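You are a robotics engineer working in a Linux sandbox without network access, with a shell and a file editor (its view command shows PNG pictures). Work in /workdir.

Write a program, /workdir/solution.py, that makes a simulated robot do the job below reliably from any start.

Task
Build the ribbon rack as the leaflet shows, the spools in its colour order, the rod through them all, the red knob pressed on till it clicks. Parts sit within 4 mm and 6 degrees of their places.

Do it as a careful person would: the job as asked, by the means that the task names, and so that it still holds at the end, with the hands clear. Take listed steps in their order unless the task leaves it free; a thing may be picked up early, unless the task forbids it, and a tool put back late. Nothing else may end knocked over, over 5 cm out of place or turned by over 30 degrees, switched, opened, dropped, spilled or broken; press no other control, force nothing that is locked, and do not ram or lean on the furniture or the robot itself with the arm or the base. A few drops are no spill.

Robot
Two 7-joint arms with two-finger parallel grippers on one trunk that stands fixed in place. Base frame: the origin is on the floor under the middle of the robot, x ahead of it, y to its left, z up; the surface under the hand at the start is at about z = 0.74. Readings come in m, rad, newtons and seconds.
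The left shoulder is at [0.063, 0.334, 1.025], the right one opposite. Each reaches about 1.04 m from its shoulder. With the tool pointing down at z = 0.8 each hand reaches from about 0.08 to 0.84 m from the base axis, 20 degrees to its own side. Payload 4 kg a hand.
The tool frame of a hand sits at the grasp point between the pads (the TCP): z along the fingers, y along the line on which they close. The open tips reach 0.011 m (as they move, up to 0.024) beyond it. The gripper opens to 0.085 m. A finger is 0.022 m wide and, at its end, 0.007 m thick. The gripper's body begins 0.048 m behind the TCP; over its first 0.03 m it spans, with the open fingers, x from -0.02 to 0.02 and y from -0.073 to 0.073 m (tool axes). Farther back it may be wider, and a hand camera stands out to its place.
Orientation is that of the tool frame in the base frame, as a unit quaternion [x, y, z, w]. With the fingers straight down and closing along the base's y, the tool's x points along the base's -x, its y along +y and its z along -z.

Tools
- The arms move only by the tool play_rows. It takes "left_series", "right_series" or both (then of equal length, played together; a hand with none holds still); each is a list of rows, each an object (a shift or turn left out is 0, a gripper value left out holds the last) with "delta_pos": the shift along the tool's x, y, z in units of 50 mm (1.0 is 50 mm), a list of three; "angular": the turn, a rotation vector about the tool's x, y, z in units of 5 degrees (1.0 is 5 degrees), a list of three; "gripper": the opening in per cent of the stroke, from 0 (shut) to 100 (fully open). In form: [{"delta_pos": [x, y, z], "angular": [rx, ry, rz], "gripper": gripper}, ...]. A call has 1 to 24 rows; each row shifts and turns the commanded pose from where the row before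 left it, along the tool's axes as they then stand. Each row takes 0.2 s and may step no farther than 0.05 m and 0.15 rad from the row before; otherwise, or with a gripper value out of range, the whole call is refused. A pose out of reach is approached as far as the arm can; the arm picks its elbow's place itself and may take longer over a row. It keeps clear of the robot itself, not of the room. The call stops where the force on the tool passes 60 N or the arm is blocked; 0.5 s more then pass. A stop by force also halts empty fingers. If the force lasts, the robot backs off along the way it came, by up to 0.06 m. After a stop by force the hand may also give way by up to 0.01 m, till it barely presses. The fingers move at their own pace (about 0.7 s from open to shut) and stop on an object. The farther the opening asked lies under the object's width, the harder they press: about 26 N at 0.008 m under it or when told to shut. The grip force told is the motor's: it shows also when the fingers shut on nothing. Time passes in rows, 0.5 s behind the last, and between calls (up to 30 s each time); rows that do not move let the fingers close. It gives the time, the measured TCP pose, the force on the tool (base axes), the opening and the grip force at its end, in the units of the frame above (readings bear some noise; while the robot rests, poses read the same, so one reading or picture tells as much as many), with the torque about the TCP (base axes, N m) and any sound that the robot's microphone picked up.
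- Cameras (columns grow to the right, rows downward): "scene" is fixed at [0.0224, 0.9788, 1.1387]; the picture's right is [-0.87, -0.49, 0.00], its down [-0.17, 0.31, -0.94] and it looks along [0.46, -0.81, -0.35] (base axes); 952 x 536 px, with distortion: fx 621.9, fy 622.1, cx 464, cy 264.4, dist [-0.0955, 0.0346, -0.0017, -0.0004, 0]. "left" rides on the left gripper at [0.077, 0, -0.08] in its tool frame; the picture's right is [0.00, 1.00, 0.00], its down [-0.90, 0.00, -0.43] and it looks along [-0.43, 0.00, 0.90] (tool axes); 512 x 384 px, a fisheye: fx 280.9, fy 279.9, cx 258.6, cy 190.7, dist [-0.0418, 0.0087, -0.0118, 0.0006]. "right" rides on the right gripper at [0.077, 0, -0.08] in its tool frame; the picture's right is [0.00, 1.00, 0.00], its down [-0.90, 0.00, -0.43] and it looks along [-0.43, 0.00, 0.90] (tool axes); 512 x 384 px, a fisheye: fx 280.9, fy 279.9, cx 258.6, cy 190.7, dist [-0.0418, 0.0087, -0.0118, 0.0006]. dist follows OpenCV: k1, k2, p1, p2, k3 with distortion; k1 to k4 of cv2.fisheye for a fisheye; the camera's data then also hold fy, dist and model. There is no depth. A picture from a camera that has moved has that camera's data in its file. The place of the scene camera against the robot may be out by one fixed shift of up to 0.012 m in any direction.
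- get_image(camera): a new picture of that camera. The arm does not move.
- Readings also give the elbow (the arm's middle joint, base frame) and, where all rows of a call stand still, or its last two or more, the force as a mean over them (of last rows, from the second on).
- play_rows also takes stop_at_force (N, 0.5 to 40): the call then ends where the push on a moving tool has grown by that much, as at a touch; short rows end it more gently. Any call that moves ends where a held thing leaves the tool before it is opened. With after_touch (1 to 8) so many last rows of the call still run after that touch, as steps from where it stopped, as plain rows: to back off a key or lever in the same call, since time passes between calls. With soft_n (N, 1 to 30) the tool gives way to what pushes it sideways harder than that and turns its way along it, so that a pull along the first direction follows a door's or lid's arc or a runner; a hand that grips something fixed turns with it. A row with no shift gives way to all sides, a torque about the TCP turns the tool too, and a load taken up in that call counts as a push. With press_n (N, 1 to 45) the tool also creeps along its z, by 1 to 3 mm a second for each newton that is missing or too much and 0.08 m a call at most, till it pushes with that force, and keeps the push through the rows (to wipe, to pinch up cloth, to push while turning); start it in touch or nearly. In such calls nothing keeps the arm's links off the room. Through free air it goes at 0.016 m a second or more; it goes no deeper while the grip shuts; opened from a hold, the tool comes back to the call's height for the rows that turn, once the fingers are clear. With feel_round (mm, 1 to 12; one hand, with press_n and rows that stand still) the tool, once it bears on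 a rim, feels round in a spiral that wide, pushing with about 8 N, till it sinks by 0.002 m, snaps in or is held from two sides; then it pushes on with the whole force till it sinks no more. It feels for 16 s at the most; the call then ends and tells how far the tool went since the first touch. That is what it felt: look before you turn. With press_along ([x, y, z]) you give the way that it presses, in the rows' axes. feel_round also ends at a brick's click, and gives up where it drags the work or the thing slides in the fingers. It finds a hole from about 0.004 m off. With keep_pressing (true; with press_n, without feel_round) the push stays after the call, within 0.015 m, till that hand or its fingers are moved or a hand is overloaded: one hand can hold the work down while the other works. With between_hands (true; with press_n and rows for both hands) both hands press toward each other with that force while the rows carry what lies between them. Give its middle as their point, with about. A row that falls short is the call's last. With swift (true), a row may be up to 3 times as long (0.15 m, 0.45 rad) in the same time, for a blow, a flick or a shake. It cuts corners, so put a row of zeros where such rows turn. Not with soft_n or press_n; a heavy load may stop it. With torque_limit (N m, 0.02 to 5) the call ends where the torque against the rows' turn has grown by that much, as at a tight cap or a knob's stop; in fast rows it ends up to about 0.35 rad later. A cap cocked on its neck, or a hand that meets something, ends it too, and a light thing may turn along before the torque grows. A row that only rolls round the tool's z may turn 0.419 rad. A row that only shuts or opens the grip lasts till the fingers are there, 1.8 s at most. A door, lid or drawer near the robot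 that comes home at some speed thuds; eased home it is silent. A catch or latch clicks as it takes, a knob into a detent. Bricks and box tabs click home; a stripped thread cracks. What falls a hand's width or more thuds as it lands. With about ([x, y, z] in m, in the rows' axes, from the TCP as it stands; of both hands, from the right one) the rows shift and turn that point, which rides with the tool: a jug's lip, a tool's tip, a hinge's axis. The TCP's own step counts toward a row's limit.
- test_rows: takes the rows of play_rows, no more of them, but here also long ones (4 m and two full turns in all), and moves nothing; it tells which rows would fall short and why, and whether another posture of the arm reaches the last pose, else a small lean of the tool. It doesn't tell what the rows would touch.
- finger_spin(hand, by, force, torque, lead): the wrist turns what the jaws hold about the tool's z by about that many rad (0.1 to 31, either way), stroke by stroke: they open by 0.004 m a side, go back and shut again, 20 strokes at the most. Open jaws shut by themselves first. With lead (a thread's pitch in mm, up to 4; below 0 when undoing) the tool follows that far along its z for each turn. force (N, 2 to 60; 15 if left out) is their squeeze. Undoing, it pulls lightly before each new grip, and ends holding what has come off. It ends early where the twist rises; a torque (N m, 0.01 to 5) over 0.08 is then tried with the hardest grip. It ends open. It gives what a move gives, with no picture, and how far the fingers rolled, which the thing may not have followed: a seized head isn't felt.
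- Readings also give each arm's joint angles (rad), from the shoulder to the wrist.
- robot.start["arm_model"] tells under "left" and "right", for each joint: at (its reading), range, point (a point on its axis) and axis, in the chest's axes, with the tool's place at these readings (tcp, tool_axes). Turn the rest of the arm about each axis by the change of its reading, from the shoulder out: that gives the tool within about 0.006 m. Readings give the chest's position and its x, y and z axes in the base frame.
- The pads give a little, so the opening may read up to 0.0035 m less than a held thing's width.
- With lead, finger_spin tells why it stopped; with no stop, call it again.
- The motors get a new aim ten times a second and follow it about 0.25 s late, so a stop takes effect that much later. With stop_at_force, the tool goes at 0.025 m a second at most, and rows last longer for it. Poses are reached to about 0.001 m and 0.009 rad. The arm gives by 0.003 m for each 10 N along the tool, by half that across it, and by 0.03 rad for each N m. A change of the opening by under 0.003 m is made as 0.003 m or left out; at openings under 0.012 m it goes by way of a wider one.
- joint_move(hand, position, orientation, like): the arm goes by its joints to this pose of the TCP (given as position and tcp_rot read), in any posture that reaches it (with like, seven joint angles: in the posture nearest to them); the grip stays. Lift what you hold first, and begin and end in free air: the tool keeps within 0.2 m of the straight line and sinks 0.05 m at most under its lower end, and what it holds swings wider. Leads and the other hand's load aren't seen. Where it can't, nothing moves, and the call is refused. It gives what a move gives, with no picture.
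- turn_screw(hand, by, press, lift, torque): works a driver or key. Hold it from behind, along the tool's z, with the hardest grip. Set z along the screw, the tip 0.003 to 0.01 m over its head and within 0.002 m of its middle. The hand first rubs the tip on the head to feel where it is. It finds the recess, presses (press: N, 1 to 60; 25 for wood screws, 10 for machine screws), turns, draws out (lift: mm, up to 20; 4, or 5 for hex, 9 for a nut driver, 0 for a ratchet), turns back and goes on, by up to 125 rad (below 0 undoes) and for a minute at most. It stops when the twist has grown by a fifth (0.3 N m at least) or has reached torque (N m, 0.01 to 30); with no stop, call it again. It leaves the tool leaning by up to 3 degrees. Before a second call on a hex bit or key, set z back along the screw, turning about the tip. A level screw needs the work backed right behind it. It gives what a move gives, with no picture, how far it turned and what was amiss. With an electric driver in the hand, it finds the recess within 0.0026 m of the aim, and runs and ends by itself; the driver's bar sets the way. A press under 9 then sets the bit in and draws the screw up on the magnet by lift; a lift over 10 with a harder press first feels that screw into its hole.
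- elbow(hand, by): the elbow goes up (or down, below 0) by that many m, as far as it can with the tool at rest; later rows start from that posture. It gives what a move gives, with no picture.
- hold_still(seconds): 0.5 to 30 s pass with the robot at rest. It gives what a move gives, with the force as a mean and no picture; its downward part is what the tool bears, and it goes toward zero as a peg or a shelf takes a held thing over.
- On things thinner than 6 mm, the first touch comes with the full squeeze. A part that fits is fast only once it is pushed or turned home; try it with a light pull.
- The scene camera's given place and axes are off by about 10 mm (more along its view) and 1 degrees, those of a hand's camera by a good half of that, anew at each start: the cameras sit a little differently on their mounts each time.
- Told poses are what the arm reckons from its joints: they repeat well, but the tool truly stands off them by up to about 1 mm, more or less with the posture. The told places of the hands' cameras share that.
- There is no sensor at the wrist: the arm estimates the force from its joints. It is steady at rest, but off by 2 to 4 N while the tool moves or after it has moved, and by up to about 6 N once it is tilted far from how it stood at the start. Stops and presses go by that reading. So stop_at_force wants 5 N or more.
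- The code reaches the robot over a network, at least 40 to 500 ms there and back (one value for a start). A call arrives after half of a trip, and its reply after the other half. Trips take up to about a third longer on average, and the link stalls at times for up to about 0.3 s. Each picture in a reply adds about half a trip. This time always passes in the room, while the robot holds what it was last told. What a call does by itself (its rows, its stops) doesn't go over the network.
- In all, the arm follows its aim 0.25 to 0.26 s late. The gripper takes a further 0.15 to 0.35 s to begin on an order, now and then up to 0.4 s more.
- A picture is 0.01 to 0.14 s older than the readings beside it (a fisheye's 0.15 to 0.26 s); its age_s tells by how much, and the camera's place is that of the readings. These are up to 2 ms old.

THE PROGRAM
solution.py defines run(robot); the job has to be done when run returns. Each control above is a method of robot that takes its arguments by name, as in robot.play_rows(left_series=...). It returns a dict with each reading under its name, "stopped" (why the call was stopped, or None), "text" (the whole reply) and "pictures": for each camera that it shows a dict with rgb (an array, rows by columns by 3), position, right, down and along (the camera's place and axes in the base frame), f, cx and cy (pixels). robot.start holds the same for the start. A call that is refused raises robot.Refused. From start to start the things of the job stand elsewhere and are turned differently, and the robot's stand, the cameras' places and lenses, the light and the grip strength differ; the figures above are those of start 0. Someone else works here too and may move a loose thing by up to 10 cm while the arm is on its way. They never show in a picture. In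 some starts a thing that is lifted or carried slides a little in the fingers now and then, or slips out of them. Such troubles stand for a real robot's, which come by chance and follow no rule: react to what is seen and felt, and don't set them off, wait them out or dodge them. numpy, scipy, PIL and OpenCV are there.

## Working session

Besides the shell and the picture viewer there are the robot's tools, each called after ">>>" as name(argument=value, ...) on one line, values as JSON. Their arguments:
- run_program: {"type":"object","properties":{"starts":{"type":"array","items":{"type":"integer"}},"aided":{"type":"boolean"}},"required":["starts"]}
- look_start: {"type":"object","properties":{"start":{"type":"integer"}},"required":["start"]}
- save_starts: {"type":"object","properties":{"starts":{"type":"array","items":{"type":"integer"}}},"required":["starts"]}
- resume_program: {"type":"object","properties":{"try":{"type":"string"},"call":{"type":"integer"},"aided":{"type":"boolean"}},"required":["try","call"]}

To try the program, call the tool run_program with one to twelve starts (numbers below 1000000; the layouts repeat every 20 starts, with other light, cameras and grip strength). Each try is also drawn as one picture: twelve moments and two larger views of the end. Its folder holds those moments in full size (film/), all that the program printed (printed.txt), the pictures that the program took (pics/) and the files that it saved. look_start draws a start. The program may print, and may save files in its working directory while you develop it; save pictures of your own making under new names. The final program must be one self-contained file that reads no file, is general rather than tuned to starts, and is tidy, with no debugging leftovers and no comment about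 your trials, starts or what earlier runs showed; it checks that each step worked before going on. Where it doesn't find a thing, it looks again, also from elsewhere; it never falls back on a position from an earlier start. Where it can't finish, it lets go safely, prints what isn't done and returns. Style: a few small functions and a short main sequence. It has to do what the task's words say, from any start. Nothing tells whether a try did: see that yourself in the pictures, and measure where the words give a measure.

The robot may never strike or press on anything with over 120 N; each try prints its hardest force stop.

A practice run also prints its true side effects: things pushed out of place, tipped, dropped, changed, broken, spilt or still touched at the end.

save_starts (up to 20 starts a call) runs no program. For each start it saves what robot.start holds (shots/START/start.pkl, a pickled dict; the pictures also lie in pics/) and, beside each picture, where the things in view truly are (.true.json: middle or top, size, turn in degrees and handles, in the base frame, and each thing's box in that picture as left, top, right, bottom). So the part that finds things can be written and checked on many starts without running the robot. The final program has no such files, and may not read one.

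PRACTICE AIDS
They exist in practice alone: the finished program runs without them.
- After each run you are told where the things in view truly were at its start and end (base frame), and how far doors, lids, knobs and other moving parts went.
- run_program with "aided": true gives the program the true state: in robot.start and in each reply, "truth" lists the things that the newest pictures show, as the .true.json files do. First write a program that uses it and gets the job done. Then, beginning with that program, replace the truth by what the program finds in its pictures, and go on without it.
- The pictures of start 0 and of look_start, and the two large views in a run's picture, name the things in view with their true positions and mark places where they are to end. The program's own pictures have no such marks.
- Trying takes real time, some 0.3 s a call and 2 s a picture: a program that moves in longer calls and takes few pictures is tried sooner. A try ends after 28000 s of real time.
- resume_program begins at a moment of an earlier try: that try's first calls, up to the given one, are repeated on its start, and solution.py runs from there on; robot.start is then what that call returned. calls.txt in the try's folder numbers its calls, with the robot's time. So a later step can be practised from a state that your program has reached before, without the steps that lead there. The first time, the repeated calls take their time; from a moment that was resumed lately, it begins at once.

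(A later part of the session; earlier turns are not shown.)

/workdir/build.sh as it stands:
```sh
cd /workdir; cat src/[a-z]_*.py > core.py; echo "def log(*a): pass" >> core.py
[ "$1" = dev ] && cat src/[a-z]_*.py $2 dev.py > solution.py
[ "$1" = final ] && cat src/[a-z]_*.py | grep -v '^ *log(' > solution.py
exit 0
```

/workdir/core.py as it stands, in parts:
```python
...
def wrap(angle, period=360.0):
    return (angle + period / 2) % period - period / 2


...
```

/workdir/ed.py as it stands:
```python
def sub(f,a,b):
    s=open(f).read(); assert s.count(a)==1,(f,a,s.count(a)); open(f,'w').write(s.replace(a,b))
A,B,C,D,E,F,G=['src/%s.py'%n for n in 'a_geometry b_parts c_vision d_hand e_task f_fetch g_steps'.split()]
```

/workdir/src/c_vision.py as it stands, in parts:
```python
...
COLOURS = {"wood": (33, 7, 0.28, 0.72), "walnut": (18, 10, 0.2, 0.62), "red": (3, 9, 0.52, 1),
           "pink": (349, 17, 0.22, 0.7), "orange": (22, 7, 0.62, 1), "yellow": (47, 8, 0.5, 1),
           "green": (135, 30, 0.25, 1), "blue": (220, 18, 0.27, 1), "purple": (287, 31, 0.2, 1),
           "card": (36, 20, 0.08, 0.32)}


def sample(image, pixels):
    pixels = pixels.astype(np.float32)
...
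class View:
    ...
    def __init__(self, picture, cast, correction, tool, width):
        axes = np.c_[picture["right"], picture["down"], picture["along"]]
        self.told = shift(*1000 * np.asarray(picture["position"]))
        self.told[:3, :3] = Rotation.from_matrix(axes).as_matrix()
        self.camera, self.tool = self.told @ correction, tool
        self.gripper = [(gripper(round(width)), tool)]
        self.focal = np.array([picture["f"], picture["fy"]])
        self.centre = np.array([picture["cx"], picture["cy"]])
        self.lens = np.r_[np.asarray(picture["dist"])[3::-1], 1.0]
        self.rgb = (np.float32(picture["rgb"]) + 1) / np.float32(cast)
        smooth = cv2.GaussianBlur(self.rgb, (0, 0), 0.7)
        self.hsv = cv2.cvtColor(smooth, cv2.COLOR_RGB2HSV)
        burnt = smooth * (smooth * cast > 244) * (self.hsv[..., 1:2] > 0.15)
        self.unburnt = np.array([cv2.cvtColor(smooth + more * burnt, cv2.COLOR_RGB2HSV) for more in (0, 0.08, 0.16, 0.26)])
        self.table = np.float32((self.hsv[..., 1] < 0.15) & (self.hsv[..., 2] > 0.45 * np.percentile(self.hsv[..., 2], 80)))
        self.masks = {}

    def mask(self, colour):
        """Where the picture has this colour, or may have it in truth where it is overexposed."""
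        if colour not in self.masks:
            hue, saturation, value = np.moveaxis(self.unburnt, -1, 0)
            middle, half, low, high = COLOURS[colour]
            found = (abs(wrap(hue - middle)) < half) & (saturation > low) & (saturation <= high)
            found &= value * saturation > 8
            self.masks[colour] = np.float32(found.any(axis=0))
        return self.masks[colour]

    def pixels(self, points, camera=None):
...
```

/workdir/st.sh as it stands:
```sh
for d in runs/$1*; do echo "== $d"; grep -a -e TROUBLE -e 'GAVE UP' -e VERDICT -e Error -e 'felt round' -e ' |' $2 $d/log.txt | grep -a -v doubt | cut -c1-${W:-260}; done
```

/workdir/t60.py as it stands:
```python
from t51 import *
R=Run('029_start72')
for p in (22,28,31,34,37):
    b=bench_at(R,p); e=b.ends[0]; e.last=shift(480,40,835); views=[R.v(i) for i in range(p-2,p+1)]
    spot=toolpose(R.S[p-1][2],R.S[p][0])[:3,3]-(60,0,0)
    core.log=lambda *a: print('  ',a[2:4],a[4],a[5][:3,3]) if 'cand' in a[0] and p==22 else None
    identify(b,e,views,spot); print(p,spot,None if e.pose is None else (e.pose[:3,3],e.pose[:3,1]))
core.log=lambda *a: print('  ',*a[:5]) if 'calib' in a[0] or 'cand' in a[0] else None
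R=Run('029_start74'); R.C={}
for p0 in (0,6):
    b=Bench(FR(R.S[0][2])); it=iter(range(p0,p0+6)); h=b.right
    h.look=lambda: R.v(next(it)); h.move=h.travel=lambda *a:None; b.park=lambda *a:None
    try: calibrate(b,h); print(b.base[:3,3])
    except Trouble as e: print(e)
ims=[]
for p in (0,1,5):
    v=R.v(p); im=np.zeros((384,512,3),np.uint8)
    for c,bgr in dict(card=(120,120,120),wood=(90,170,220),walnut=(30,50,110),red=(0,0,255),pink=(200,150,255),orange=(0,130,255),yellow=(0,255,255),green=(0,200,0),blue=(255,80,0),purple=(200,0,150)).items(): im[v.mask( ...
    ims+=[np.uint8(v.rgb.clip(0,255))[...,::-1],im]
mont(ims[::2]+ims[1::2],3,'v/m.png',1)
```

```bash
cd /workdir && cat > e3.py <<'EOF'
from ed import *
sub(C, '''           "card": (36, 20, 0.08, 0.32)}
''', '''           "card": (36, 20, 0.08, 0.32)}
OVEREXPOSED = {**COLOURS, "wood": (49, 16, 0.15, 0.5), "pink": (340, 20, 0.15, 0.5),
               "orange": (31, 9, 0.53, 1), "yellow": (55, 10, 0.5, 1)}
''')
sub(C, '''        burnt = smooth * (smooth * cast > 244) * (self.hsv[..., 1:2] > 0.15)
        self.unburnt = np.array([cv2.cvtColor(smooth + more * burnt, cv2.COLOR_RGB2HSV) for more in (0, 0.08, 0.16, 0.26)])
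''', '''        self.overexposed = (smooth * cast > 244).any(axis=2)
''')
sub(C, '''    def mask(self, colour):
        """Where the picture has this colour, or may have it in truth where it is overexposed."""
        if colour not in self.masks:
            hue, saturation, value = np.moveaxis(self.unburnt, -1, 0)
            middle, half, low, high = COLOURS[colour]
            found = (abs(wrap(hue - middle)) < half) & (saturation > low) & (saturation <= high)
            found &= value * saturation > 8
            self.masks[colour] = np.float32(found.any(axis=0))
        return self.masks[colour]
''', '''    def within(self, middle, half, low, high):
        hue, saturation, value = np.moveaxis(self.hsv, -1, 0)
        return (abs(wrap(hue - middle)) < half) & (saturation > low) & (saturation <= high) & (value * saturation > 8)

    def mask(self, colour):
        """Where the picture has this colour."""
        if colour not in self.masks:
            found = self.within(*COLOURS[colour]) | self.overexposed & self.within(*OVEREXPOSED[colour])
            self.masks[colour] = np.float32(found)
        return self.masks[colour]
''')
EOF
python e3.py && sh build.sh && OMP_NUM_THREADS=1 python t60.py
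```

```text
   (np.float64(0.8023952095808383), np.float64(0.5187458791974058)) [  390  1439     0 22488] [479.05  66.19 798.17]
   (np.float64(0.6056782334384858), np.float64(0.3194686618745696)) [  588  1199     0 10349] [682.92 134.62 777.19]
   (np.float64(0.4645161290322581), np.float64(0.16220443128671325)) [ 471 1175    0 9782] [661.89 -18.55 771.45]
   (np.float64(0.660377358490566), np.float64(0.37740842387834117)) [ 446 1120    0 8482] [687.15 145.24 760.12]
   (np.float64(0.15), np.float64(-0.17389817048943126)) [   40   146     0 13444] [707.21  -7.42 767.45]
22 [488.6  17.7 929.2] (array([479.05,  66.19, 798.17]), array([-0.18,  0.98,  0.02]))
28 [521.6 113.4 930.5] (array([478.91,  65.31, 797.07]), array([-0.16,  0.99, -0.  ]))
31 [663.5 -38.9 929. ] None
34 [522.1 -97.4 930.2] None
37 [361.9 112.6 929. ] (array([346.59, 377.81, 787.28]), array([ 0.96, -0.01, -0.28]))
      cand wood 1.0 0.9963254508432491 [ 1494 28764     0     0]
   calib right [-0.05  3.66  8.43 -0.23  0.45  0.27] [115 157 220 205 175 230] [1 0 0 0 0 0]
[444.43  61.52 754.  ]
      cand wood 1.0 0.9965002589683108 [ 1048 28415     0     0]
   calib right [-0.24  3.69  8.32 -0.24  0.5   0.17] [156 155 230 217 185 230] [0 0 0 0 2 0]
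[444.35  61.56 754.  ]
```

View /workdir/v/m.png

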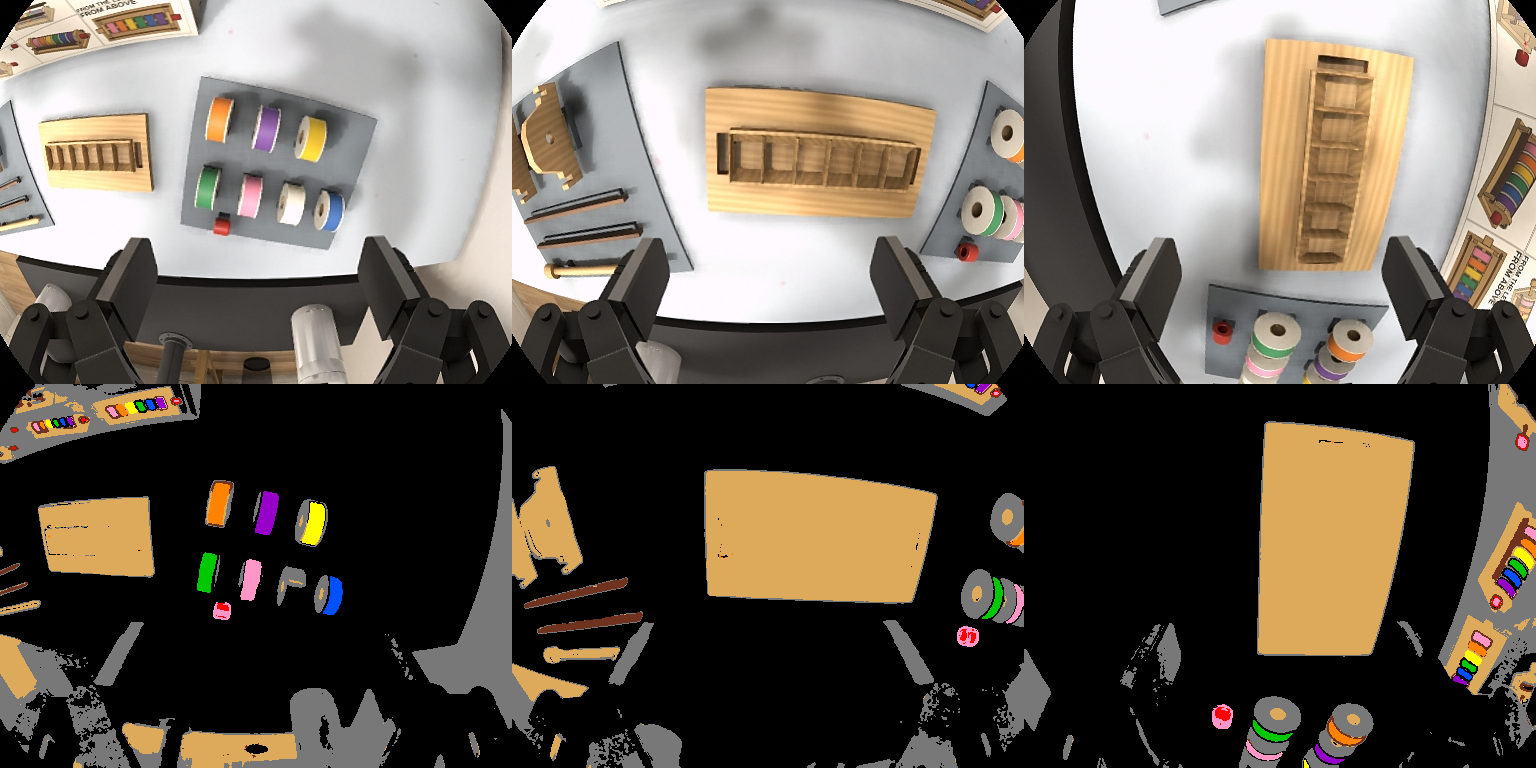

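```bash
cd /workdir && sh build.sh dev && python -c "import solution" && rm -rf src_031 && cp -r src src_031
```

```text
(no output)
```

>>> run_program(starts=[74,1059,1019,1032,63,60,78,79,81,82,84,85], aided=true)

```text
start 74: the program ran to its end; ended at 763 s after 454 calls; force stops 0; side effects: none; picture: runs/031_start74/film.png
truly, at the start (base frame, m): ribbon rack base middle [0.445, 0.062, 0.754], turned -93.0 degrees; rack end middle [0.47, 0.437, 0.784], turned -79.0 degrees; guide bar middle [0.389, 0.37, 0.757], turned -79.0 degrees; rack end middle [0.489, 0.339, 0.784], turned -79.0 degrees; guide bar middle [0.346, 0.362, 0.757], turned -79.0 degrees; pink ribbon spool middle [0.38, -0.2, 0.775], turned 167.0 degrees; orange ribbon spool middle [0.491, -0.164, 0.775], turned 167.0 degrees; yellow ribbon spool middle [0.465, -0.281, 0.775], turned 167.0 degrees; green ribbon spool middle [0.393, -0.142, 0.775], turned 167.0 degrees; blue ribbon spool middle [0.354, -0.317, 0.775], turned 167.0 degrees; purple ribbon spool middle [0.478, -0.222, 0.775], turned 167.0 degrees; spool rod middle [0.298, 0.353, 0.764], turned -93.0 degrees; red end knob middle [0.323, -0.156, 0.765], turned 78.0 degrees; ribbon rack leaflet middle [0.708, 0.074, 0.873], turned -91.0 degrees; white ribbon spool middle [0.367, -0.259, 0.775], turned 167.0 degrees; ribbon spool board middle [0.402, -0.236, 0.75], turned -103.0 degrees
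truly, at the end (base frame, m): ribbon rack base middle [0.446, 0.063, 0.754], turned -93.0 degrees; rack end middle [0.45, 0.158, 0.78], turned -93.0 degrees; guide bar middle [0.495, 0.061, 0.773], turned 87.0 degrees; rack end middle [0.441, -0.033, 0.78], turned -93.0 degrees; guide bar middle [0.397, 0.065, 0.773], turned 87.0 degrees; pink ribbon spool middle [0.45, 0.136, 0.783], turned 177.0 degrees; orange ribbon spool middle [0.449, 0.106, 0.783], turned 177.0 degrees; yellow ribbon spool middle [0.446, 0.077, 0.783], turned 177.0 degrees; green ribbon spool middle [0.446, 0.048, 0.783], turned 177.0 degrees; blue ribbon spool middle [0.444, 0.02, 0.783], turned 177.0 degrees; purple ribbon spool middle [0.443, -0.009, 0.783], turned 177.0 degrees; spool rod middle [0.446, 0.066, 0.783], turned -3.0 degrees; red end knob middle [0.44, -0.052, 0.783], turned 177.0 degrees; white ribbon spool middle [0.368, -0.259, 0.775], turned 167.0 degrees; rack parts board middle [0.408, 0.373, 0.75], turned -79.0 degrees; ribbon spool board middle [0.403, -0.236, 0.75], turned -103.0 degrees

start 1059: the program ran to its end; ended at 966 s after 540 calls; force stops 0; side effects: none; picture: runs/031_start1059/film.png
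truly, at the start (base frame, m): ribbon rack base middle [0.532, 0.071, 0.754], turned -99.0 degrees; rack end middle [0.583, 0.404, 0.784], turned -98.0 degrees; guide bar middle [0.485, 0.368, 0.757], turned -98.0 degrees; rack end middle [0.569, 0.305, 0.784], turned -98.0 degrees; guide bar middle [0.441, 0.374, 0.757], turned -98.0 degrees; pink ribbon spool middle [0.463, -0.199, 0.775], turned 174.0 degrees; orange ribbon spool middle [0.568, -0.15, 0.775], turned 174.0 degrees; yellow ribbon spool middle [0.556, -0.269, 0.775], turned 174.0 degrees; green ribbon spool middle [0.469, -0.14, 0.775], turned 174.0 degrees; blue ribbon spool middle [0.451, -0.319, 0.775], turned 174.0 degrees; purple ribbon spool middle [0.562, -0.209, 0.775], turned 174.0 degrees; spool rod middle [0.394, 0.38, 0.764], turned -112.0 degrees; red end knob middle [0.4, -0.163, 0.765], turned 85.0 degrees; white ribbon spool middle [0.457, -0.259, 0.775], turned 174.0 degrees; ribbon spool board middle [0.489, -0.232, 0.75], turned -96.0 degrees; rack parts board middle [0.505, 0.365, 0.75], turned -98.0 degrees
truly, at the end (base frame, m): ribbon rack base middle [0.533, 0.071, 0.754], turned -99.0 degrees; rack end middle [0.549, 0.165, 0.78], turned -99.0 degrees; guide bar middle [0.581, 0.063, 0.773], turned -99.0 degrees; rack end middle [0.517, -0.024, 0.78], turned -99.0 degrees; guide bar middle [0.485, 0.079, 0.773], turned -99.0 degrees; pink ribbon spool middle [0.545, 0.142, 0.783], turned -9.0 degrees; orange ribbon spool middle [0.541, 0.113, 0.783], turned 171.0 degrees; yellow ribbon spool middle [0.536, 0.085, 0.783], turned 171.0 degrees; green ribbon spool middle [0.531, 0.056, 0.783], turned 171.0 degrees; blue ribbon spool middle [0.527, 0.028, 0.783], turned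 170.0 degrees; purple ribbon spool middle [0.522, -0.001, 0.783], turned 171.0 degrees; spool rod middle [0.534, 0.075, 0.783], turned -9.0 degrees; red end knob middle [0.514, -0.043, 0.783], turned 170.0 degrees; white ribbon spool middle [0.458, -0.259, 0.775], turned 174.0 degrees; ribbon spool board middle [0.49, -0.232, 0.75], turned -96.0 degrees; rack parts board middle [0.507, 0.364, 0.75], turned -98.0 degrees

start 1019: the program ran to its end; ended at 810 s after 467 calls; force stops 0; side effects: none; picture: runs/031_start1019/film.png
truly, at the start (base frame, m): ribbon rack base middle [0.532, 0.07, 0.754], turned -99.0 degrees; rack end middle [0.583, 0.404, 0.784], turned -98.0 degrees; guide bar middle [0.485, 0.367, 0.757], turned -98.0 degrees; rack end middle [0.569, 0.305, 0.784], turned -98.0 degrees; guide bar middle [0.442, 0.374, 0.757], turned -98.0 degrees; pink ribbon spool middle [0.463, -0.2, 0.775], turned 174.0 degrees; orange ribbon spool middle [0.568, -0.15, 0.775], turned 174.0 degrees; yellow ribbon spool middle [0.556, -0.269, 0.775], turned 174.0 degrees; green ribbon spool middle [0.469, -0.14, 0.775], turned 174.0 degrees; blue ribbon spool middle [0.451, -0.319, 0.775], turned 174.0 degrees; purple ribbon spool middle [0.562, -0.21, 0.775], turned 174.0 degrees; spool rod middle [0.394, 0.38, 0.764], turned -112.0 degrees; red end knob middle [0.4, -0.163, 0.765], turned 85.0 degrees; white ribbon spool middle [0.457, -0.259, 0.775], turned 174.0 degrees; ribbon spool board middle [0.489, -0.232, 0.75], turned -96.0 degrees; ribbon rack leaflet middle [0.803, 0.081, 0.873], turned -97.0 degrees
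truly, at the end (base frame, m): ribbon rack base middle [0.527, 0.066, 0.754], turned -100.0 degrees; rack end middle [0.543, 0.16, 0.78], turned -100.0 degrees; guide bar middle [0.575, 0.057, 0.773], turned -99.0 degrees; rack end middle [0.511, -0.029, 0.78], turned -100.0 degrees; guide bar middle [0.479, 0.073, 0.773], turned -100.0 degrees; pink ribbon spool middle [0.54, 0.138, 0.783], turned 170.0 degrees; orange ribbon spool middle [0.535, 0.11, 0.783], turned 170.0 degrees; yellow ribbon spool middle [0.529, 0.079, 0.782], turned 170.0 degrees; green ribbon spool middle [0.526, 0.052, 0.783], turned 170.0 degrees; blue ribbon spool middle [0.52, 0.024, 0.783], turned 170.0 degrees; purple ribbon spool middle [0.516, -0.005, 0.783], turned 170.0 degrees; spool rod middle [0.528, 0.071, 0.783], turned 170.0 degrees; red end knob middle [0.508, -0.047, 0.783], turned 170.0 degrees; white ribbon spool middle [0.455, -0.259, 0.775], turned -6.0 degrees; rack parts board middle [0.505, 0.365, 0.75], turned -98.0 degrees; ribbon spool board middle [0.488, -0.232, 0.75], turned -96.0 degrees

start 1032: the program ran to its end; ended at 1181 s after 698 calls; force stops 0; side effects: none; picture: runs/031_start1032/film.png
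truly, at the start (base frame, m): ribbon rack base middle [0.471, 0.133, 0.754], turned -80.0 degrees; rack end middle [0.525, 0.48, 0.784], turned -91.0 degrees; guide bar middle [0.432, 0.432, 0.757], turned -91.0 degrees; rack end middle [0.524, 0.38, 0.784], turned -91.0 degrees; guide bar middle [0.388, 0.432, 0.757], turned -91.0 degrees; pink ribbon spool middle [0.402, -0.171, 0.775], turned -166.0 degrees; orange ribbon spool middle [0.484, -0.088, 0.775], turned -166.0 degrees; yellow ribbon spool middle [0.514, -0.205, 0.775], turned -166.0 degrees; green ribbon spool middle [0.387, -0.113, 0.775], turned -166.0 degrees; blue ribbon spool middle [0.431, -0.287, 0.775], turned -166.0 degrees; purple ribbon spool middle [0.499, -0.146, 0.775], turned -166.0 degrees; spool rod middle [0.34, 0.433, 0.764], turned -105.0 degrees; red end knob middle [0.331, -0.158, 0.765], turned 105.0 degrees; white ribbon spool middle [0.417, -0.229, 0.775], turned -166.0 degrees; ribbon spool board middle [0.438, -0.193, 0.75], turned -76.0 degrees; rack parts board middle [0.452, 0.431, 0.75], turned -91.0 degrees
truly, at the end (base frame, m): ribbon rack base middle [0.476, 0.137, 0.754], turned -79.0 degrees; rack end middle [0.458, 0.231, 0.78], turned -79.0 degrees; guide bar middle [0.429, 0.128, 0.773], turned -79.0 degrees; rack end middle [0.495, 0.042, 0.78], turned 101.0 degrees; guide bar middle [0.524, 0.146, 0.773], turned -79.0 degrees; pink ribbon spool middle [0.462, 0.209, 0.783], turned 11.0 degrees; orange ribbon spool middle [0.467, 0.18, 0.783], turned 12.0 degrees; yellow ribbon spool middle [0.473, 0.152, 0.783], turned 11.0 degrees; green ribbon spool middle [0.479, 0.123, 0.783], turned 12.0 degrees; blue ribbon spool middle [0.485, 0.095, 0.783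], turned -168.0 degrees; purple ribbon spool middle [0.49, 0.067, 0.783], turned -169.0 degrees; spool rod middle [0.475, 0.141, 0.783], turned 11.0 degrees; red end knob middle [0.498, 0.024, 0.783], turned -169.0 degrees; white ribbon spool middle [0.419, -0.228, 0.775], turned -166.0 degrees; rack parts board middle [0.453, 0.432, 0.75], turned -91.0 degrees; ribbon spool board middle [0.44, -0.192, 0.75], turned -76.0 degrees

start 63: the program ran to its end; ended at 685 s after 453 calls; force stops 0; side effects: none; picture: runs/031_start63/film.png
truly, at the start (base frame, m): ribbon rack base middle [0.538, 0.176, 0.754], turned -89.0 degrees; rack end middle [0.573, 0.504, 0.784], turned -90.0 degrees; guide bar middle [0.481, 0.454, 0.757], turned -90.0 degrees; rack end middle [0.573, 0.404, 0.784], turned -90.0 degrees; guide bar middle [0.437, 0.454, 0.757], turned -90.0 degrees; pink ribbon spool middle [0.452, -0.13, 0.775], turned -165.0 degrees; orange ribbon spool middle [0.533, -0.046, 0.775], turned -165.0 degrees; yellow ribbon spool middle [0.564, -0.162, 0.775], turned -165.0 degrees; green ribbon spool middle [0.436, -0.072, 0.775], turned -165.0 degrees; blue ribbon spool middle [0.483, -0.246, 0.775], turned -165.0 degrees; purple ribbon spool middle [0.549, -0.104, 0.775], turned -165.0 degrees; spool rod middle [0.389, 0.454, 0.764], turned -104.0 degrees; red end knob middle [0.381, -0.119, 0.765], turned 106.0 degrees; white ribbon spool middle [0.468, -0.188, 0.775], turned -165.0 degrees; ribbon spool board middle [0.488, -0.152, 0.75], turned -75.0 degrees; rack parts board middle [0.501, 0.454, 0.75], turned -90.0 degrees
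truly, at the end (base frame, m): ribbon rack base middle [0.538, 0.174, 0.754], turned -89.0 degrees; rack end middle [0.539, 0.078, 0.78], turned -89.0 degrees; guide bar middle [0.587, 0.174, 0.773], turned -89.0 degrees; rack end middle [0.536, 0.27, 0.78], turned -89.0 degrees; guide bar middle [0.489, 0.173, 0.773], turned -89.0 degrees; pink ribbon spool middle [0.536, 0.248, 0.783], turned 1.0 degrees; orange ribbon spool middle [0.538, 0.219, 0.783], turned -179.0 degrees; yellow ribbon spool middle [0.538, 0.19, 0.783], turned -179.0 degrees; green ribbon spool middle [0.539, 0.161, 0.783], turned -179.0 degrees; blue ribbon spool middle [0.539, 0.132, 0.783], turned -179.0 degrees; purple ribbon spool middle [0.54, 0.103, 0.783], turned -179.0 degrees; spool rod middle [0.537, 0.179, 0.783], turned 1.0 degrees; red end knob middle [0.539, 0.06, 0.783], turned 1.0 degrees; white ribbon spool middle [0.47, -0.188, 0.775], turned -165.0 degrees; ribbon spool board middle [0.49, -0.151, 0.75], turned -75.0 degrees; rack parts board middle [0.5, 0.454, 0.75], turned -90.0 degrees

start 60: the program ran to its end; ended at 770 s after 480 calls; force stops 0; side effects: none; picture: runs/031_start60/film.png
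truly, at the start (base frame, m): ribbon rack base middle [0.428, 0.185, 0.754], turned -97.0 degrees; rack end middle [0.474, 0.55, 0.784], turned -86.0 degrees; guide bar middle [0.386, 0.494, 0.757], turned -86.0 degrees; rack end middle [0.482, 0.45, 0.784], turned -86.0 degrees; guide bar middle [0.342, 0.491, 0.757], turned -86.0 degrees; pink ribbon spool middle [0.362, -0.091, 0.775], turned 176.0 degrees; orange ribbon spool middle [0.466, -0.038, 0.775], turned 176.0 degrees; yellow ribbon spool middle [0.458, -0.158, 0.775], turned 176.0 degrees; green ribbon spool middle [0.366, -0.032, 0.775], turned 176.0 degrees; blue ribbon spool middle [0.354, -0.211, 0.775], turned 176.0 degrees; purple ribbon spool middle [0.462, -0.098, 0.775], turned 176.0 degrees; spool rod middle [0.294, 0.487, 0.764], turned -100.0 degrees; red end knob middle [0.299, -0.057, 0.765], turned 86.0 degrees; white ribbon spool middle [0.358, -0.151, 0.775], turned 176.0 degrees; ribbon spool board middle [0.389, -0.123, 0.75], turned -94.0 degrees; rack parts board middle [0.406, 0.495, 0.75], turned -86.0 degrees
truly, at the end (base frame, m): ribbon rack base middle [0.428, 0.184, 0.754], turned -96.0 degrees; rack end middle [0.439, 0.279, 0.78], turned -96.0 degrees; guide bar middle [0.476, 0.177, 0.773], turned -96.0 degrees; rack end middle [0.417, 0.088, 0.78], turned -96.0 degrees; guide bar middle [0.379, 0.188, 0.773], turned -97.0 degrees; pink ribbon spool middle [0.437, 0.256, 0.783], turned 173.0 degrees; orange ribbon spool middle [0.433, 0.228, 0.783], turned 173.0 degrees; yellow ribbon spool middle [0.43, 0.199, 0.783], turned 173.0 degrees; green ribbon spool middle [0.427, 0.17, 0.783], turned 173.0 degrees; blue ribbon spool middle [0.423, 0.142, 0.783], turned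 173.0 degrees; purple ribbon spool middle [0.42, 0.113, 0.783], turned 173.0 degrees; spool rod middle [0.429, 0.188, 0.783], turned 173.0 degrees; red end knob middle [0.415, 0.07, 0.783], turned -6.0 degrees; white ribbon spool middle [0.356, -0.151, 0.775], turned -4.0 degrees; rack parts board middle [0.404, 0.495, 0.75], turned -86.0 degrees; ribbon spool board middle [0.389, -0.123, 0.75], turned -94.0 degrees

start 78: the program ran to its end; ended at 946 s after 543 calls; force stops 0; side effects: none; picture: runs/031_start78/film.png
truly, at the start (base frame, m): ribbon rack base middle [0.487, 0.024, 0.754], turned -80.0 degrees; rack end middle [0.511, 0.37, 0.784], turned -85.0 degrees; guide bar middle [0.423, 0.313, 0.757], turned -85.0 degrees; rack end middle [0.519, 0.27, 0.784], turned -85.0 degrees; guide bar middle [0.379, 0.309, 0.757], turned -85.0 degrees; pink ribbon spool middle [0.4, -0.244, 0.775], turned -168.0 degrees; orange ribbon spool middle [0.486, -0.165, 0.775], turned -168.0 degrees; yellow ribbon spool middle [0.511, -0.283, 0.775], turned -168.0 degrees; green ribbon spool middle [0.388, -0.185, 0.775], turned -168.0 degrees; blue ribbon spool middle [0.425, -0.362, 0.775], turned -168.0 degrees; purple ribbon spool middle [0.498, -0.224, 0.775], turned -168.0 degrees; spool rod middle [0.332, 0.305, 0.764], turned -100.0 degrees; red end knob middle [0.33, -0.228, 0.765], turned 102.0 degrees; white ribbon spool middle [0.413, -0.303, 0.775], turned -168.0 degrees; ribbon spool board middle [0.435, -0.268, 0.75], turned -78.0 degrees; ribbon rack leaflet middle [0.781, 0.027, 0.873], turned -96.0 degrees
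truly, at the end (base frame, m): ribbon rack base middle [0.577, 0.023, 0.754], turned -101.0 degrees; rack end middle [0.595, 0.117, 0.78], turned -101.0 degrees; guide bar middle [0.624, 0.013, 0.773], turned 79.0 degrees; rack end middle [0.558, -0.071, 0.78], turned -101.0 degrees; guide bar middle [0.529, 0.032, 0.773], turned 79.0 degrees; pink ribbon spool middle [0.592, 0.095, 0.783], turned 169.0 degrees; orange ribbon spool middle [0.584, 0.067, 0.783], turned -11.0 degrees; yellow ribbon spool middle [0.579, 0.038, 0.783], turned -11.0 degrees; green ribbon spool middle [0.573, 0.01, 0.783], turned -11.0 degrees; blue ribbon spool middle [0.569, -0.019, 0.783], turned 169.0 degrees; purple ribbon spool middle [0.562, -0.048, 0.783], turned -11.0 degrees; spool rod middle [0.577, 0.027, 0.783], turned -11.0 degrees; red end knob middle [0.554, -0.09, 0.783], turned 169.0 degrees; white ribbon spool middle [0.413, -0.302, 0.774], turned -168.0 degrees; rack parts board middle [0.443, 0.314, 0.75], turned -85.0 degrees; ribbon spool board middle [0.437, -0.268, 0.75], turned -78.0 degrees

start 79: the program ran to its end; ended at 743 s after 486 calls; force stops 0; side effects: none; picture: runs/031_start79/film.png
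truly, at the start (base frame, m): ribbon rack base middle [0.532, 0.071, 0.754], turned -99.0 degrees; rack end middle [0.583, 0.404, 0.784], turned -98.0 degrees; guide bar middle [0.485, 0.368, 0.757], turned -98.0 degrees; rack end middle [0.569, 0.305, 0.784], turned -98.0 degrees; guide bar middle [0.441, 0.374, 0.757], turned -98.0 degrees; pink ribbon spool middle [0.463, -0.199, 0.775], turned 174.0 degrees; orange ribbon spool middle [0.568, -0.15, 0.775], turned 174.0 degrees; yellow ribbon spool middle [0.556, -0.269, 0.775], turned 174.0 degrees; green ribbon spool middle [0.469, -0.14, 0.775], turned 174.0 degrees; blue ribbon spool middle [0.451, -0.319, 0.775], turned 174.0 degrees; purple ribbon spool middle [0.562, -0.209, 0.775], turned 174.0 degrees; spool rod middle [0.394, 0.38, 0.764], turned -112.0 degrees; red end knob middle [0.4, -0.163, 0.765], turned 85.0 degrees; white ribbon spool middle [0.457, -0.259, 0.775], turned 174.0 degrees; ribbon spool board middle [0.489, -0.232, 0.75], turned -96.0 degrees; rack parts board middle [0.505, 0.365, 0.75], turned -98.0 degrees
truly, at the end (base frame, m): ribbon rack base middle [0.532, 0.07, 0.754], turned -99.0 degrees; rack end middle [0.516, -0.025, 0.78], turned -99.0 degrees; guide bar middle [0.579, 0.062, 0.773], turned -99.0 degrees; rack end middle [0.546, 0.165, 0.78], turned -99.0 degrees; guide bar middle [0.483, 0.078, 0.773], turned -99.0 degrees; pink ribbon spool middle [0.544, 0.143, 0.783], turned 171.0 degrees; orange ribbon spool middle [0.539, 0.114, 0.783], turned 171.0 degrees; yellow ribbon spool middle [0.535, 0.085, 0.782], turned 171.0 degrees; green ribbon spool middle [0.53, 0.056, 0.783], turned 171.0 degrees; blue ribbon spool middle [0.525, 0.027, 0.783], turned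 170.0 degrees; purple ribbon spool middle [0.52, -0.002, 0.783], turned 171.0 degrees; spool rod middle [0.532, 0.074, 0.783], turned 171.0 degrees; red end knob middle [0.513, -0.043, 0.783], turned -9.0 degrees; white ribbon spool middle [0.454, -0.259, 0.775], turned -5.0 degrees; ribbon spool board middle [0.488, -0.232, 0.75], turned -96.0 degrees; rack parts board middle [0.503, 0.365, 0.75], turned -98.0 degrees

start 81: the program ran to its end; ended at 1690 s after 979 calls; force stops 0; side effects: none; picture: runs/031_start81/film.png
truly, at the start (base frame, m): ribbon rack base middle [0.545, 0.071, 0.754], turned -91.0 degrees; rack end middle [0.579, 0.409, 0.784], turned -96.0 degrees; guide bar middle [0.482, 0.368, 0.757], turned -96.0 degrees; rack end middle [0.569, 0.309, 0.784], turned -96.0 degrees; guide bar middle [0.438, 0.372, 0.757], turned -96.0 degrees; pink ribbon spool middle [0.446, -0.23, 0.775], turned -167.0 degrees; orange ribbon spool middle [0.53, -0.149, 0.775], turned -167.0 degrees; yellow ribbon spool middle [0.556, -0.266, 0.775], turned -167.0 degrees; green ribbon spool middle [0.432, -0.171, 0.775], turned -167.0 degrees; blue ribbon spool middle [0.472, -0.347, 0.775], turned -167.0 degrees; purple ribbon spool middle [0.543, -0.208, 0.775], turned -167.0 degrees; spool rod middle [0.391, 0.377, 0.764], turned -110.0 degrees; red end knob middle [0.375, -0.215, 0.765], turned 103.0 degrees; white ribbon spool middle [0.459, -0.288, 0.775], turned -167.0 degrees; ribbon spool board middle [0.481, -0.252, 0.75], turned -77.0 degrees; rack parts board middle [0.502, 0.366, 0.75], turned -96.0 degrees
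truly, at the end (base frame, m): ribbon rack base middle [0.547, 0.073, 0.754], turned -92.0 degrees; rack end middle [0.544, -0.023, 0.78], turned -92.0 degrees; guide bar middle [0.595, 0.071, 0.773], turned -92.0 degrees; rack end middle [0.55, 0.169, 0.78], turned -92.0 degrees; guide bar middle [0.498, 0.074, 0.773], turned -92.0 degrees; pink ribbon spool middle [0.549, 0.146, 0.783], turned 179.0 degrees; orange ribbon spool middle [0.548, 0.117, 0.783], turned -1.0 degrees; yellow ribbon spool middle [0.548, 0.087, 0.782], turned -2.0 degrees; green ribbon spool middle [0.548, 0.058, 0.783], turned 178.0 degrees; blue ribbon spool middle [0.545, 0.029, 0.783], turned -2.0 degrees; purple ribbon spool middle [0.545, 0.0, 0.783], turned -2.0 degrees; spool rod middle [0.546, 0.079, 0.783], turned 178.0 degrees; red end knob middle [0.543, -0.04, 0.783], turned 178.0 degrees; white ribbon spool middle [0.46, -0.288, 0.775], turned -168.0 degrees; rack parts board middle [0.501, 0.366, 0.75], turned -96.0 degrees; ribbon spool board middle [0.482, -0.252, 0.75], turned -78.0 degrees

start 82: the program ran to its end; ended at 711 s after 448 calls; force stops 0; side effects: none; picture: runs/031_start82/film.png
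truly, at the start (base frame, m): ribbon rack base middle [0.425, 0.02, 0.754], turned -87.0 degrees; rack end middle [0.487, 0.352, 0.784], turned -98.0 degrees; guide bar middle [0.389, 0.315, 0.757], turned -98.0 degrees; rack end middle [0.473, 0.253, 0.784], turned -98.0 degrees; guide bar middle [0.345, 0.321, 0.757], turned -98.0 degrees; pink ribbon spool middle [0.353, -0.237, 0.775], turned 169.0 degrees; orange ribbon spool middle [0.462, -0.197, 0.775], turned 169.0 degrees; yellow ribbon spool middle [0.439, -0.315, 0.775], turned 169.0 degrees; green ribbon spool middle [0.364, -0.178, 0.775], turned 169.0 degrees; blue ribbon spool middle [0.33, -0.355, 0.775], turned 169.0 degrees; purple ribbon spool middle [0.451, -0.256, 0.775], turned 169.0 degrees; spool rod middle [0.298, 0.328, 0.764], turned -112.0 degrees; red end knob middle [0.294, -0.195, 0.765], turned 80.0 degrees; ribbon rack leaflet middle [0.7, 0.016, 0.873], turned -85.0 degrees; white ribbon spool middle [0.341, -0.296, 0.775], turned 169.0 degrees; ribbon spool board middle [0.376, -0.272, 0.75], turned -101.0 degrees
truly, at the end (base frame, m): ribbon rack base middle [0.424, 0.02, 0.754], turned -87.0 degrees; rack end middle [0.419, 0.116, 0.78], turned -87.0 degrees; guide bar middle [0.473, 0.022, 0.773], turned -87.0 degrees; rack end middle [0.43, -0.076, 0.78], turned -87.0 degrees; guide bar middle [0.376, 0.017, 0.773], turned -87.0 degrees; pink ribbon spool middle [0.421, 0.093, 0.783], turned -177.0 degrees; orange ribbon spool middle [0.423, 0.063, 0.783], turned -177.0 degrees; yellow ribbon spool middle [0.423, 0.035, 0.783], turned 3.0 degrees; green ribbon spool middle [0.424, 0.007, 0.783], turned 3.0 degrees; blue ribbon spool middle [0.427, -0.022, 0.783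], turned -177.0 degrees; purple ribbon spool middle [0.427, -0.051, 0.783], turned 3.0 degrees; spool rod middle [0.424, 0.024, 0.783], turned 3.0 degrees; red end knob middle [0.43, -0.095, 0.783], turned 4.0 degrees; white ribbon spool middle [0.344, -0.296, 0.775], turned 169.0 degrees; rack parts board middle [0.41, 0.312, 0.75], turned -98.0 degrees; ribbon spool board middle [0.378, -0.272, 0.75], turned -101.0 degrees

start 84: the program ran to its end; ended at 758 s after 450 calls; force stops 0; side effects: none; picture: runs/031_start84/film.png
truly, at the start (base frame, m): ribbon rack base middle [0.477, 0.061, 0.754], turned -87.0 degrees; rack end middle [0.504, 0.431, 0.784], turned -79.0 degrees; guide bar middle [0.423, 0.364, 0.757], turned -79.0 degrees; rack end middle [0.523, 0.333, 0.784], turned -79.0 degrees; guide bar middle [0.38, 0.355, 0.757], turned -79.0 degrees; pink ribbon spool middle [0.404, -0.203, 0.775], turned -174.0 degrees; orange ribbon spool middle [0.497, -0.132, 0.775], turned -174.0 degrees; yellow ribbon spool middle [0.51, -0.252, 0.775], turned -174.0 degrees; green ribbon spool middle [0.398, -0.144, 0.775], turned -174.0 degrees; blue ribbon spool middle [0.418, -0.322, 0.775], turned -174.0 degrees; purple ribbon spool middle [0.504, -0.192, 0.775], turned -174.0 degrees; spool rod middle [0.333, 0.346, 0.764], turned -93.0 degrees; red end knob middle [0.336, -0.181, 0.765], turned 97.0 degrees; white ribbon spool middle [0.411, -0.263, 0.775], turned -174.0 degrees; ribbon spool board middle [0.437, -0.23, 0.75], turned -84.0 degrees; rack parts board middle [0.443, 0.368, 0.75], turned -79.0 degrees
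truly, at the end (base frame, m): ribbon rack base middle [0.477, 0.06, 0.754], turned -87.0 degrees; rack end middle [0.472, 0.156, 0.78], turned -87.0 degrees; guide bar middle [0.428, 0.057, 0.773], turned 93.0 degrees; rack end middle [0.482, -0.036, 0.78], turned -87.0 degrees; guide bar middle [0.525, 0.062, 0.773], turned 93.0 degrees; pink ribbon spool middle [0.474, 0.133, 0.783], turned -177.0 degrees; orange ribbon spool middle [0.475, 0.105, 0.783], turned -177.0 degrees; yellow ribbon spool middle [0.477, 0.076, 0.783], turned -177.0 degrees; green ribbon spool middle [0.478, 0.047, 0.783], turned -177.0 degrees; blue ribbon spool middle [0.48, 0.016, 0.782], turned 3.0 degrees; purple ribbon spool middle [0.481, -0.013, 0.783], turned -177.0 degrees; spool rod middle [0.477, 0.064, 0.783], turned -177.0 degrees; red end knob middle [0.483, -0.055, 0.783], turned -177.0 degrees; white ribbon spool middle [0.409, -0.263, 0.775], turned 7.0 degrees; rack parts board middle [0.441, 0.367, 0.75], turned -79.0 degrees; ribbon spool board middle [0.436, -0.23, 0.75], turned -84.0 degrees

start 85: the program ran to its end; ended at 1065 s after 629 calls; force stops 0; side effects: none; picture: runs/031_start85/film.png
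truly, at the start (base frame, m): ribbon rack base middle [0.496, 0.069, 0.754], turned -94.0 degrees; rack end middle [0.526, 0.428, 0.784], turned -90.0 degrees; guide bar middle [0.434, 0.377, 0.757], turned -90.0 degrees; rack end middle [0.527, 0.328, 0.784], turned -90.0 degrees; guide bar middle [0.39, 0.377, 0.757], turned -90.0 degrees; pink ribbon spool middle [0.414, -0.208, 0.775], turned -163.0 degrees; orange ribbon spool middle [0.492, -0.121, 0.775], turned -163.0 degrees; yellow ribbon spool middle [0.527, -0.236, 0.775], turned -163.0 degrees; green ribbon spool middle [0.396, -0.151, 0.775], turned -163.0 degrees; blue ribbon spool middle [0.45, -0.323, 0.775], turned -163.0 degrees; purple ribbon spool middle [0.51, -0.178, 0.775], turned -163.0 degrees; spool rod middle [0.342, 0.377, 0.764], turned -104.0 degrees; red end knob middle [0.342, -0.199, 0.765], turned 108.0 degrees; white ribbon spool middle [0.432, -0.265, 0.775], turned -163.0 degrees; ribbon spool board middle [0.451, -0.228, 0.75], turned -73.0 degrees; ribbon rack leaflet middle [0.781, 0.067, 0.873], turned -85.0 degrees
truly, at the end (base frame, m): ribbon rack base middle [0.496, 0.07, 0.754], turned -93.0 degrees; rack end middle [0.502, 0.166, 0.78], turned 87.0 degrees; guide bar middle [0.448, 0.073, 0.773], turned -93.0 degrees; rack end middle [0.491, -0.026, 0.78], turned -93.0 degrees; guide bar middle [0.545, 0.067, 0.773], turned -93.0 degrees; pink ribbon spool middle [0.502, 0.143, 0.783], turned 177.0 degrees; orange ribbon spool middle [0.5, 0.114, 0.783], turned 177.0 degrees; yellow ribbon spool middle [0.496, 0.085, 0.783], turned -3.0 degrees; green ribbon spool middle [0.496, 0.056, 0.783], turned 177.0 degrees; blue ribbon spool middle [0.493, 0.027,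 0.783], turned -3.0 degrees; purple ribbon spool middle [0.493, -0.003, 0.783], turned 177.0 degrees; spool rod middle [0.496, 0.074, 0.783], turned -3.0 degrees; red end knob middle [0.489, -0.044, 0.783], turned 177.0 degrees; white ribbon spool middle [0.432, -0.265, 0.775], turned -163.0 degrees; rack parts board middle [0.455, 0.377, 0.75], turned -90.0 degrees; ribbon spool board middle [0.451, -0.228, 0.75], turned -73.0 degrees
```

```bash
cd /workdir && ls -d runs/031* && W=170 sh st.sh 031
```

```text
runs/031_start1019
runs/031_start1032
runs/031_start1059
runs/031_start60
runs/031_start63
runs/031_start74
runs/031_start78
runs/031_start79
runs/031_start81
runs/031_start82
runs/031_start84
runs/031_start85
== runs/031_start1019
#71 p20 felt round right end [-1.28 -4.3 4.63 -0.11 -0.53 -0.97]
#467 p107 VERDICT   808.50 ['snap437'] rac:0.9 gui:0.6 rac:0.8 gui:1.5 pin:0.9 ora:1.3 yel:2.0 gre:1.6 blu:1.1 pur:1.7 spo:0.8 red:1.0 |rack base [527, 66, 754] y-100.0 t
== runs/031_start1032
#70 p20 felt round right end [2.9 1.16 14.63 0.1 -0.14 0.63]
#71 p20 felt round right end [5.81 2.52 13.23 0.22 -0.03 -0.3]
#71 p20 TROUBLE fit_part right end it did not go in |
#88 p24 TROUBLE fit_part right end it slipped out of the fingers |rack end [490, 70, 774] y-85.0 t90
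#91 p25 TROUBLE? base again 0.79 230 <475.6 136.9 754.0 h10.23>{ribbon ra [475, 137, 754] y-80.0 t0}
#110 p30 TROUBLE fit_part right end the fingers did not close on it |rack end [490, 70, 774] y-84.0 t90
#116 p31 TROUBLE? base again 0.80 230 <475.6 137.3 754.0 h10.27>{ribbon ra [475, 137, 754] y-80.0 t0}
#152 p38 TROUBLE fit_part right end the fingers did not close on it |rack end [479, 45, 921] y87.0 t31
#596 p129 TROUBLE fit_part knob it did not click on |rack base [476, 137, 754] y-79.0 t0; red end kno [501, 8, 781] y-82.0 t93
#698 p140 VERDICT   1179.60 ['snap670'] rac:0.4 gui:1.2 rac:1.0 gui:0.4 pin:1.0 ora:0.9 yel:0.9 gre:0.6 blu:1.1 pur:1.3 spo:0.7 red:0.8 |rack base [476, 137, 754] y-79.0 
== runs/031_start1059
#442 p97 TROUBLE fit_part knob it did not click on |red end kno [511, -62, 781] y-98.0 t91
#540 p108 VERDICT   964.50 ['snap512'] rac:1.3 gui:0.5 rac:1.0 gui:0.5 pin:1.0 ora:1.6 yel:0.9 gre:0.9 blu:0.9 pur:0.7 spo:0.7 red:1.5 |
== runs/031_start60
#480 p104 VERDICT   768.50 ['snap453'] rac:1.1 gui:2.0 rac:1.1 gui:1.2 pin:1.5 ora:1.0 yel:0.9 gre:0.8 blu:1.4 pur:1.3 spo:0.9 red:1.2 |
== runs/031_start63
#453 p102 VERDICT   684.30 ['snap423'] rac:0.7 gui:0.9 rac:0.3 gui:0.1 pin:1.8 ora:1.8 yel:1.6 gre:1.7 blu:1.6 pur:1.7 spo:1.2 red:1.2 |
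== runs/031_start74
#454 p102 VERDICT   761.30 ['snap429'] rac:1.3 gui:0.6 rac:0.1 gui:0.6 pin:0.8 ora:1.0 yel:1.0 gre:1.0 blu:0.7 pur:1.0 spo:1.6 red:0.8 |
== runs/031_start78
#16 p5 TROUBLE calibrate  the pictures of the base do not agree |rack base [577, 22, 754] y-101.0 t0
#84 p26 felt round right end [1.33 -1.22 0.68 0.03 0.6 -0.01]
#411 p102 TROUBLE fit_part knob it slipped out of the fingers |rack base [576, 23, 754] y-101.0 t0; red end kno [460, -196, 759] y57.0 t90
#435 p110 TROUBLE fit_part knob it slipped out of the fingers |rack base [576, 23, 754] y-101.0 t0; red end kno [444, -275, 759] y74.0 t90
#457 p117 TROUBLE fit_part knob the fingers did not close on it |rack base [576, 23, 754] y-101.0 t0; red end kno [444, -275, 759] y74.0 t90
#472 p124 TROUBLE fit_part knob it is not where it was |rack base [576, 23, 754] y-101.0 t0; red end kno [449, -257, 759] y73.0 t90
#543 p135 VERDICT   943.90 ['thud410', 'snap517'] rac:0.4 gui:1.3 rac:0.7 gui:0.4 pin:1.5 ora:1.9 yel:1.2 gre:1.8 blu:0.9 pur:1.3 spo:1.1 red:1.4 |rack base [577, 23, 754
== runs/031_start79
#314 p69 felt round far bar [0.38 0.75 2.87 0.14 -0.23 -0.01]
#486 p105 VERDICT   741.30 ['snap460'] rac:1.0 gui:1.4 rac:1.0 gui:0.7 pin:1.6 ora:1.2 yel:1.8 gre:0.7 blu:0.5 pur:0.9 spo:1.0 red:1.2 |
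== runs/031_start81
#321 p73 TROUBLE fit_part near bar it slipped out of the fingers |
#457 p107 TROUBLE fit_part knob it did not click on |spool rod [546, 80, 783] y178.0 t90; red end kno [541, -57, 782] y-89.0 t92
#559 p115 TROUBLE fit_part knob it did not click on |spool rod [546, 81, 783] y178.0 t90; red end kno [542, -65, 783] y-173.0 t88
#664 p123 TROUBLE fit_part knob it did not click on |spool rod [546, 80, 783] y178.0 t90; red end kno [541, -65, 784] y-5.0 t89
#770 p131 TROUBLE fit_part knob it did not click on |spool rod [546, 81, 783] y178.0 t90; red end kno [542, -63, 783] y-4.0 t90
#881 p139 TROUBLE fit_part knob it did not click on |spool rod [547, 81, 783] y178.0 t90; red end kno [543, -67, 785] y175.0 t91
#979 p150 VERDICT   1687.80 ['snap951'] rac:0.4 gui:1.0 rac:0.4 gui:0.7 pin:0.9 ora:0.9 yel:1.7 gre:1.7 blu:0.9 pur:0.9 spo:2.0 red:1.5 |
== runs/031_start82
#448 p102 VERDICT   709.30 ['snap422'] rac:0.1 gui:0.6 rac:1.0 gui:1.0 pin:1.1 ora:1.4 yel:0.8 gre:1.7 blu:1.7 pur:1.7 spo:0.7 red:0.8 |
== runs/031_start84
#450 p105 VERDICT   756.10 ['snap424'] rac:0.1 gui:0.4 rac:0.1 gui:1.1 pin:1.1 ora:1.7 yel:1.8 gre:1.6 blu:1.8 pur:0.8 spo:0.7 red:0.8 |
== runs/031_start85
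#84 p24 TROUBLE fit_part left end it slipped out of the fingers |rack end [513, 264, 751] y-49.0 t90
#460 p109 TROUBLE fit_part knob it slipped out of the fingers |red end kno [477, -58, 752] y14.0 t0
#501 p118 TROUBLE fit_part knob stopped in row 1 (right hand): the held thing left the tool; the commanded pose is now the measured one |red end kno [472, -70, 753] y5.0 
#503 p118 TROUBLE fit_part knob it slipped out of the fingers |red end kno [472, -70, 753] y5.0 t90
#526 p125 TROUBLE fit_part knob it slipped out of the fingers |red end kno [515, -61, 755] y-33.0 t17
#629 p138 VERDICT   1063.80 ['thud83', 'snap603'] rac:1.0 gui:1.0 rac:0.1 gui:0.4 pin:2.3 ora:1.9 yel:1.0 gre:1.0 blu:1.0 pur:1.1 spo:0.7 red:1.2 |
```

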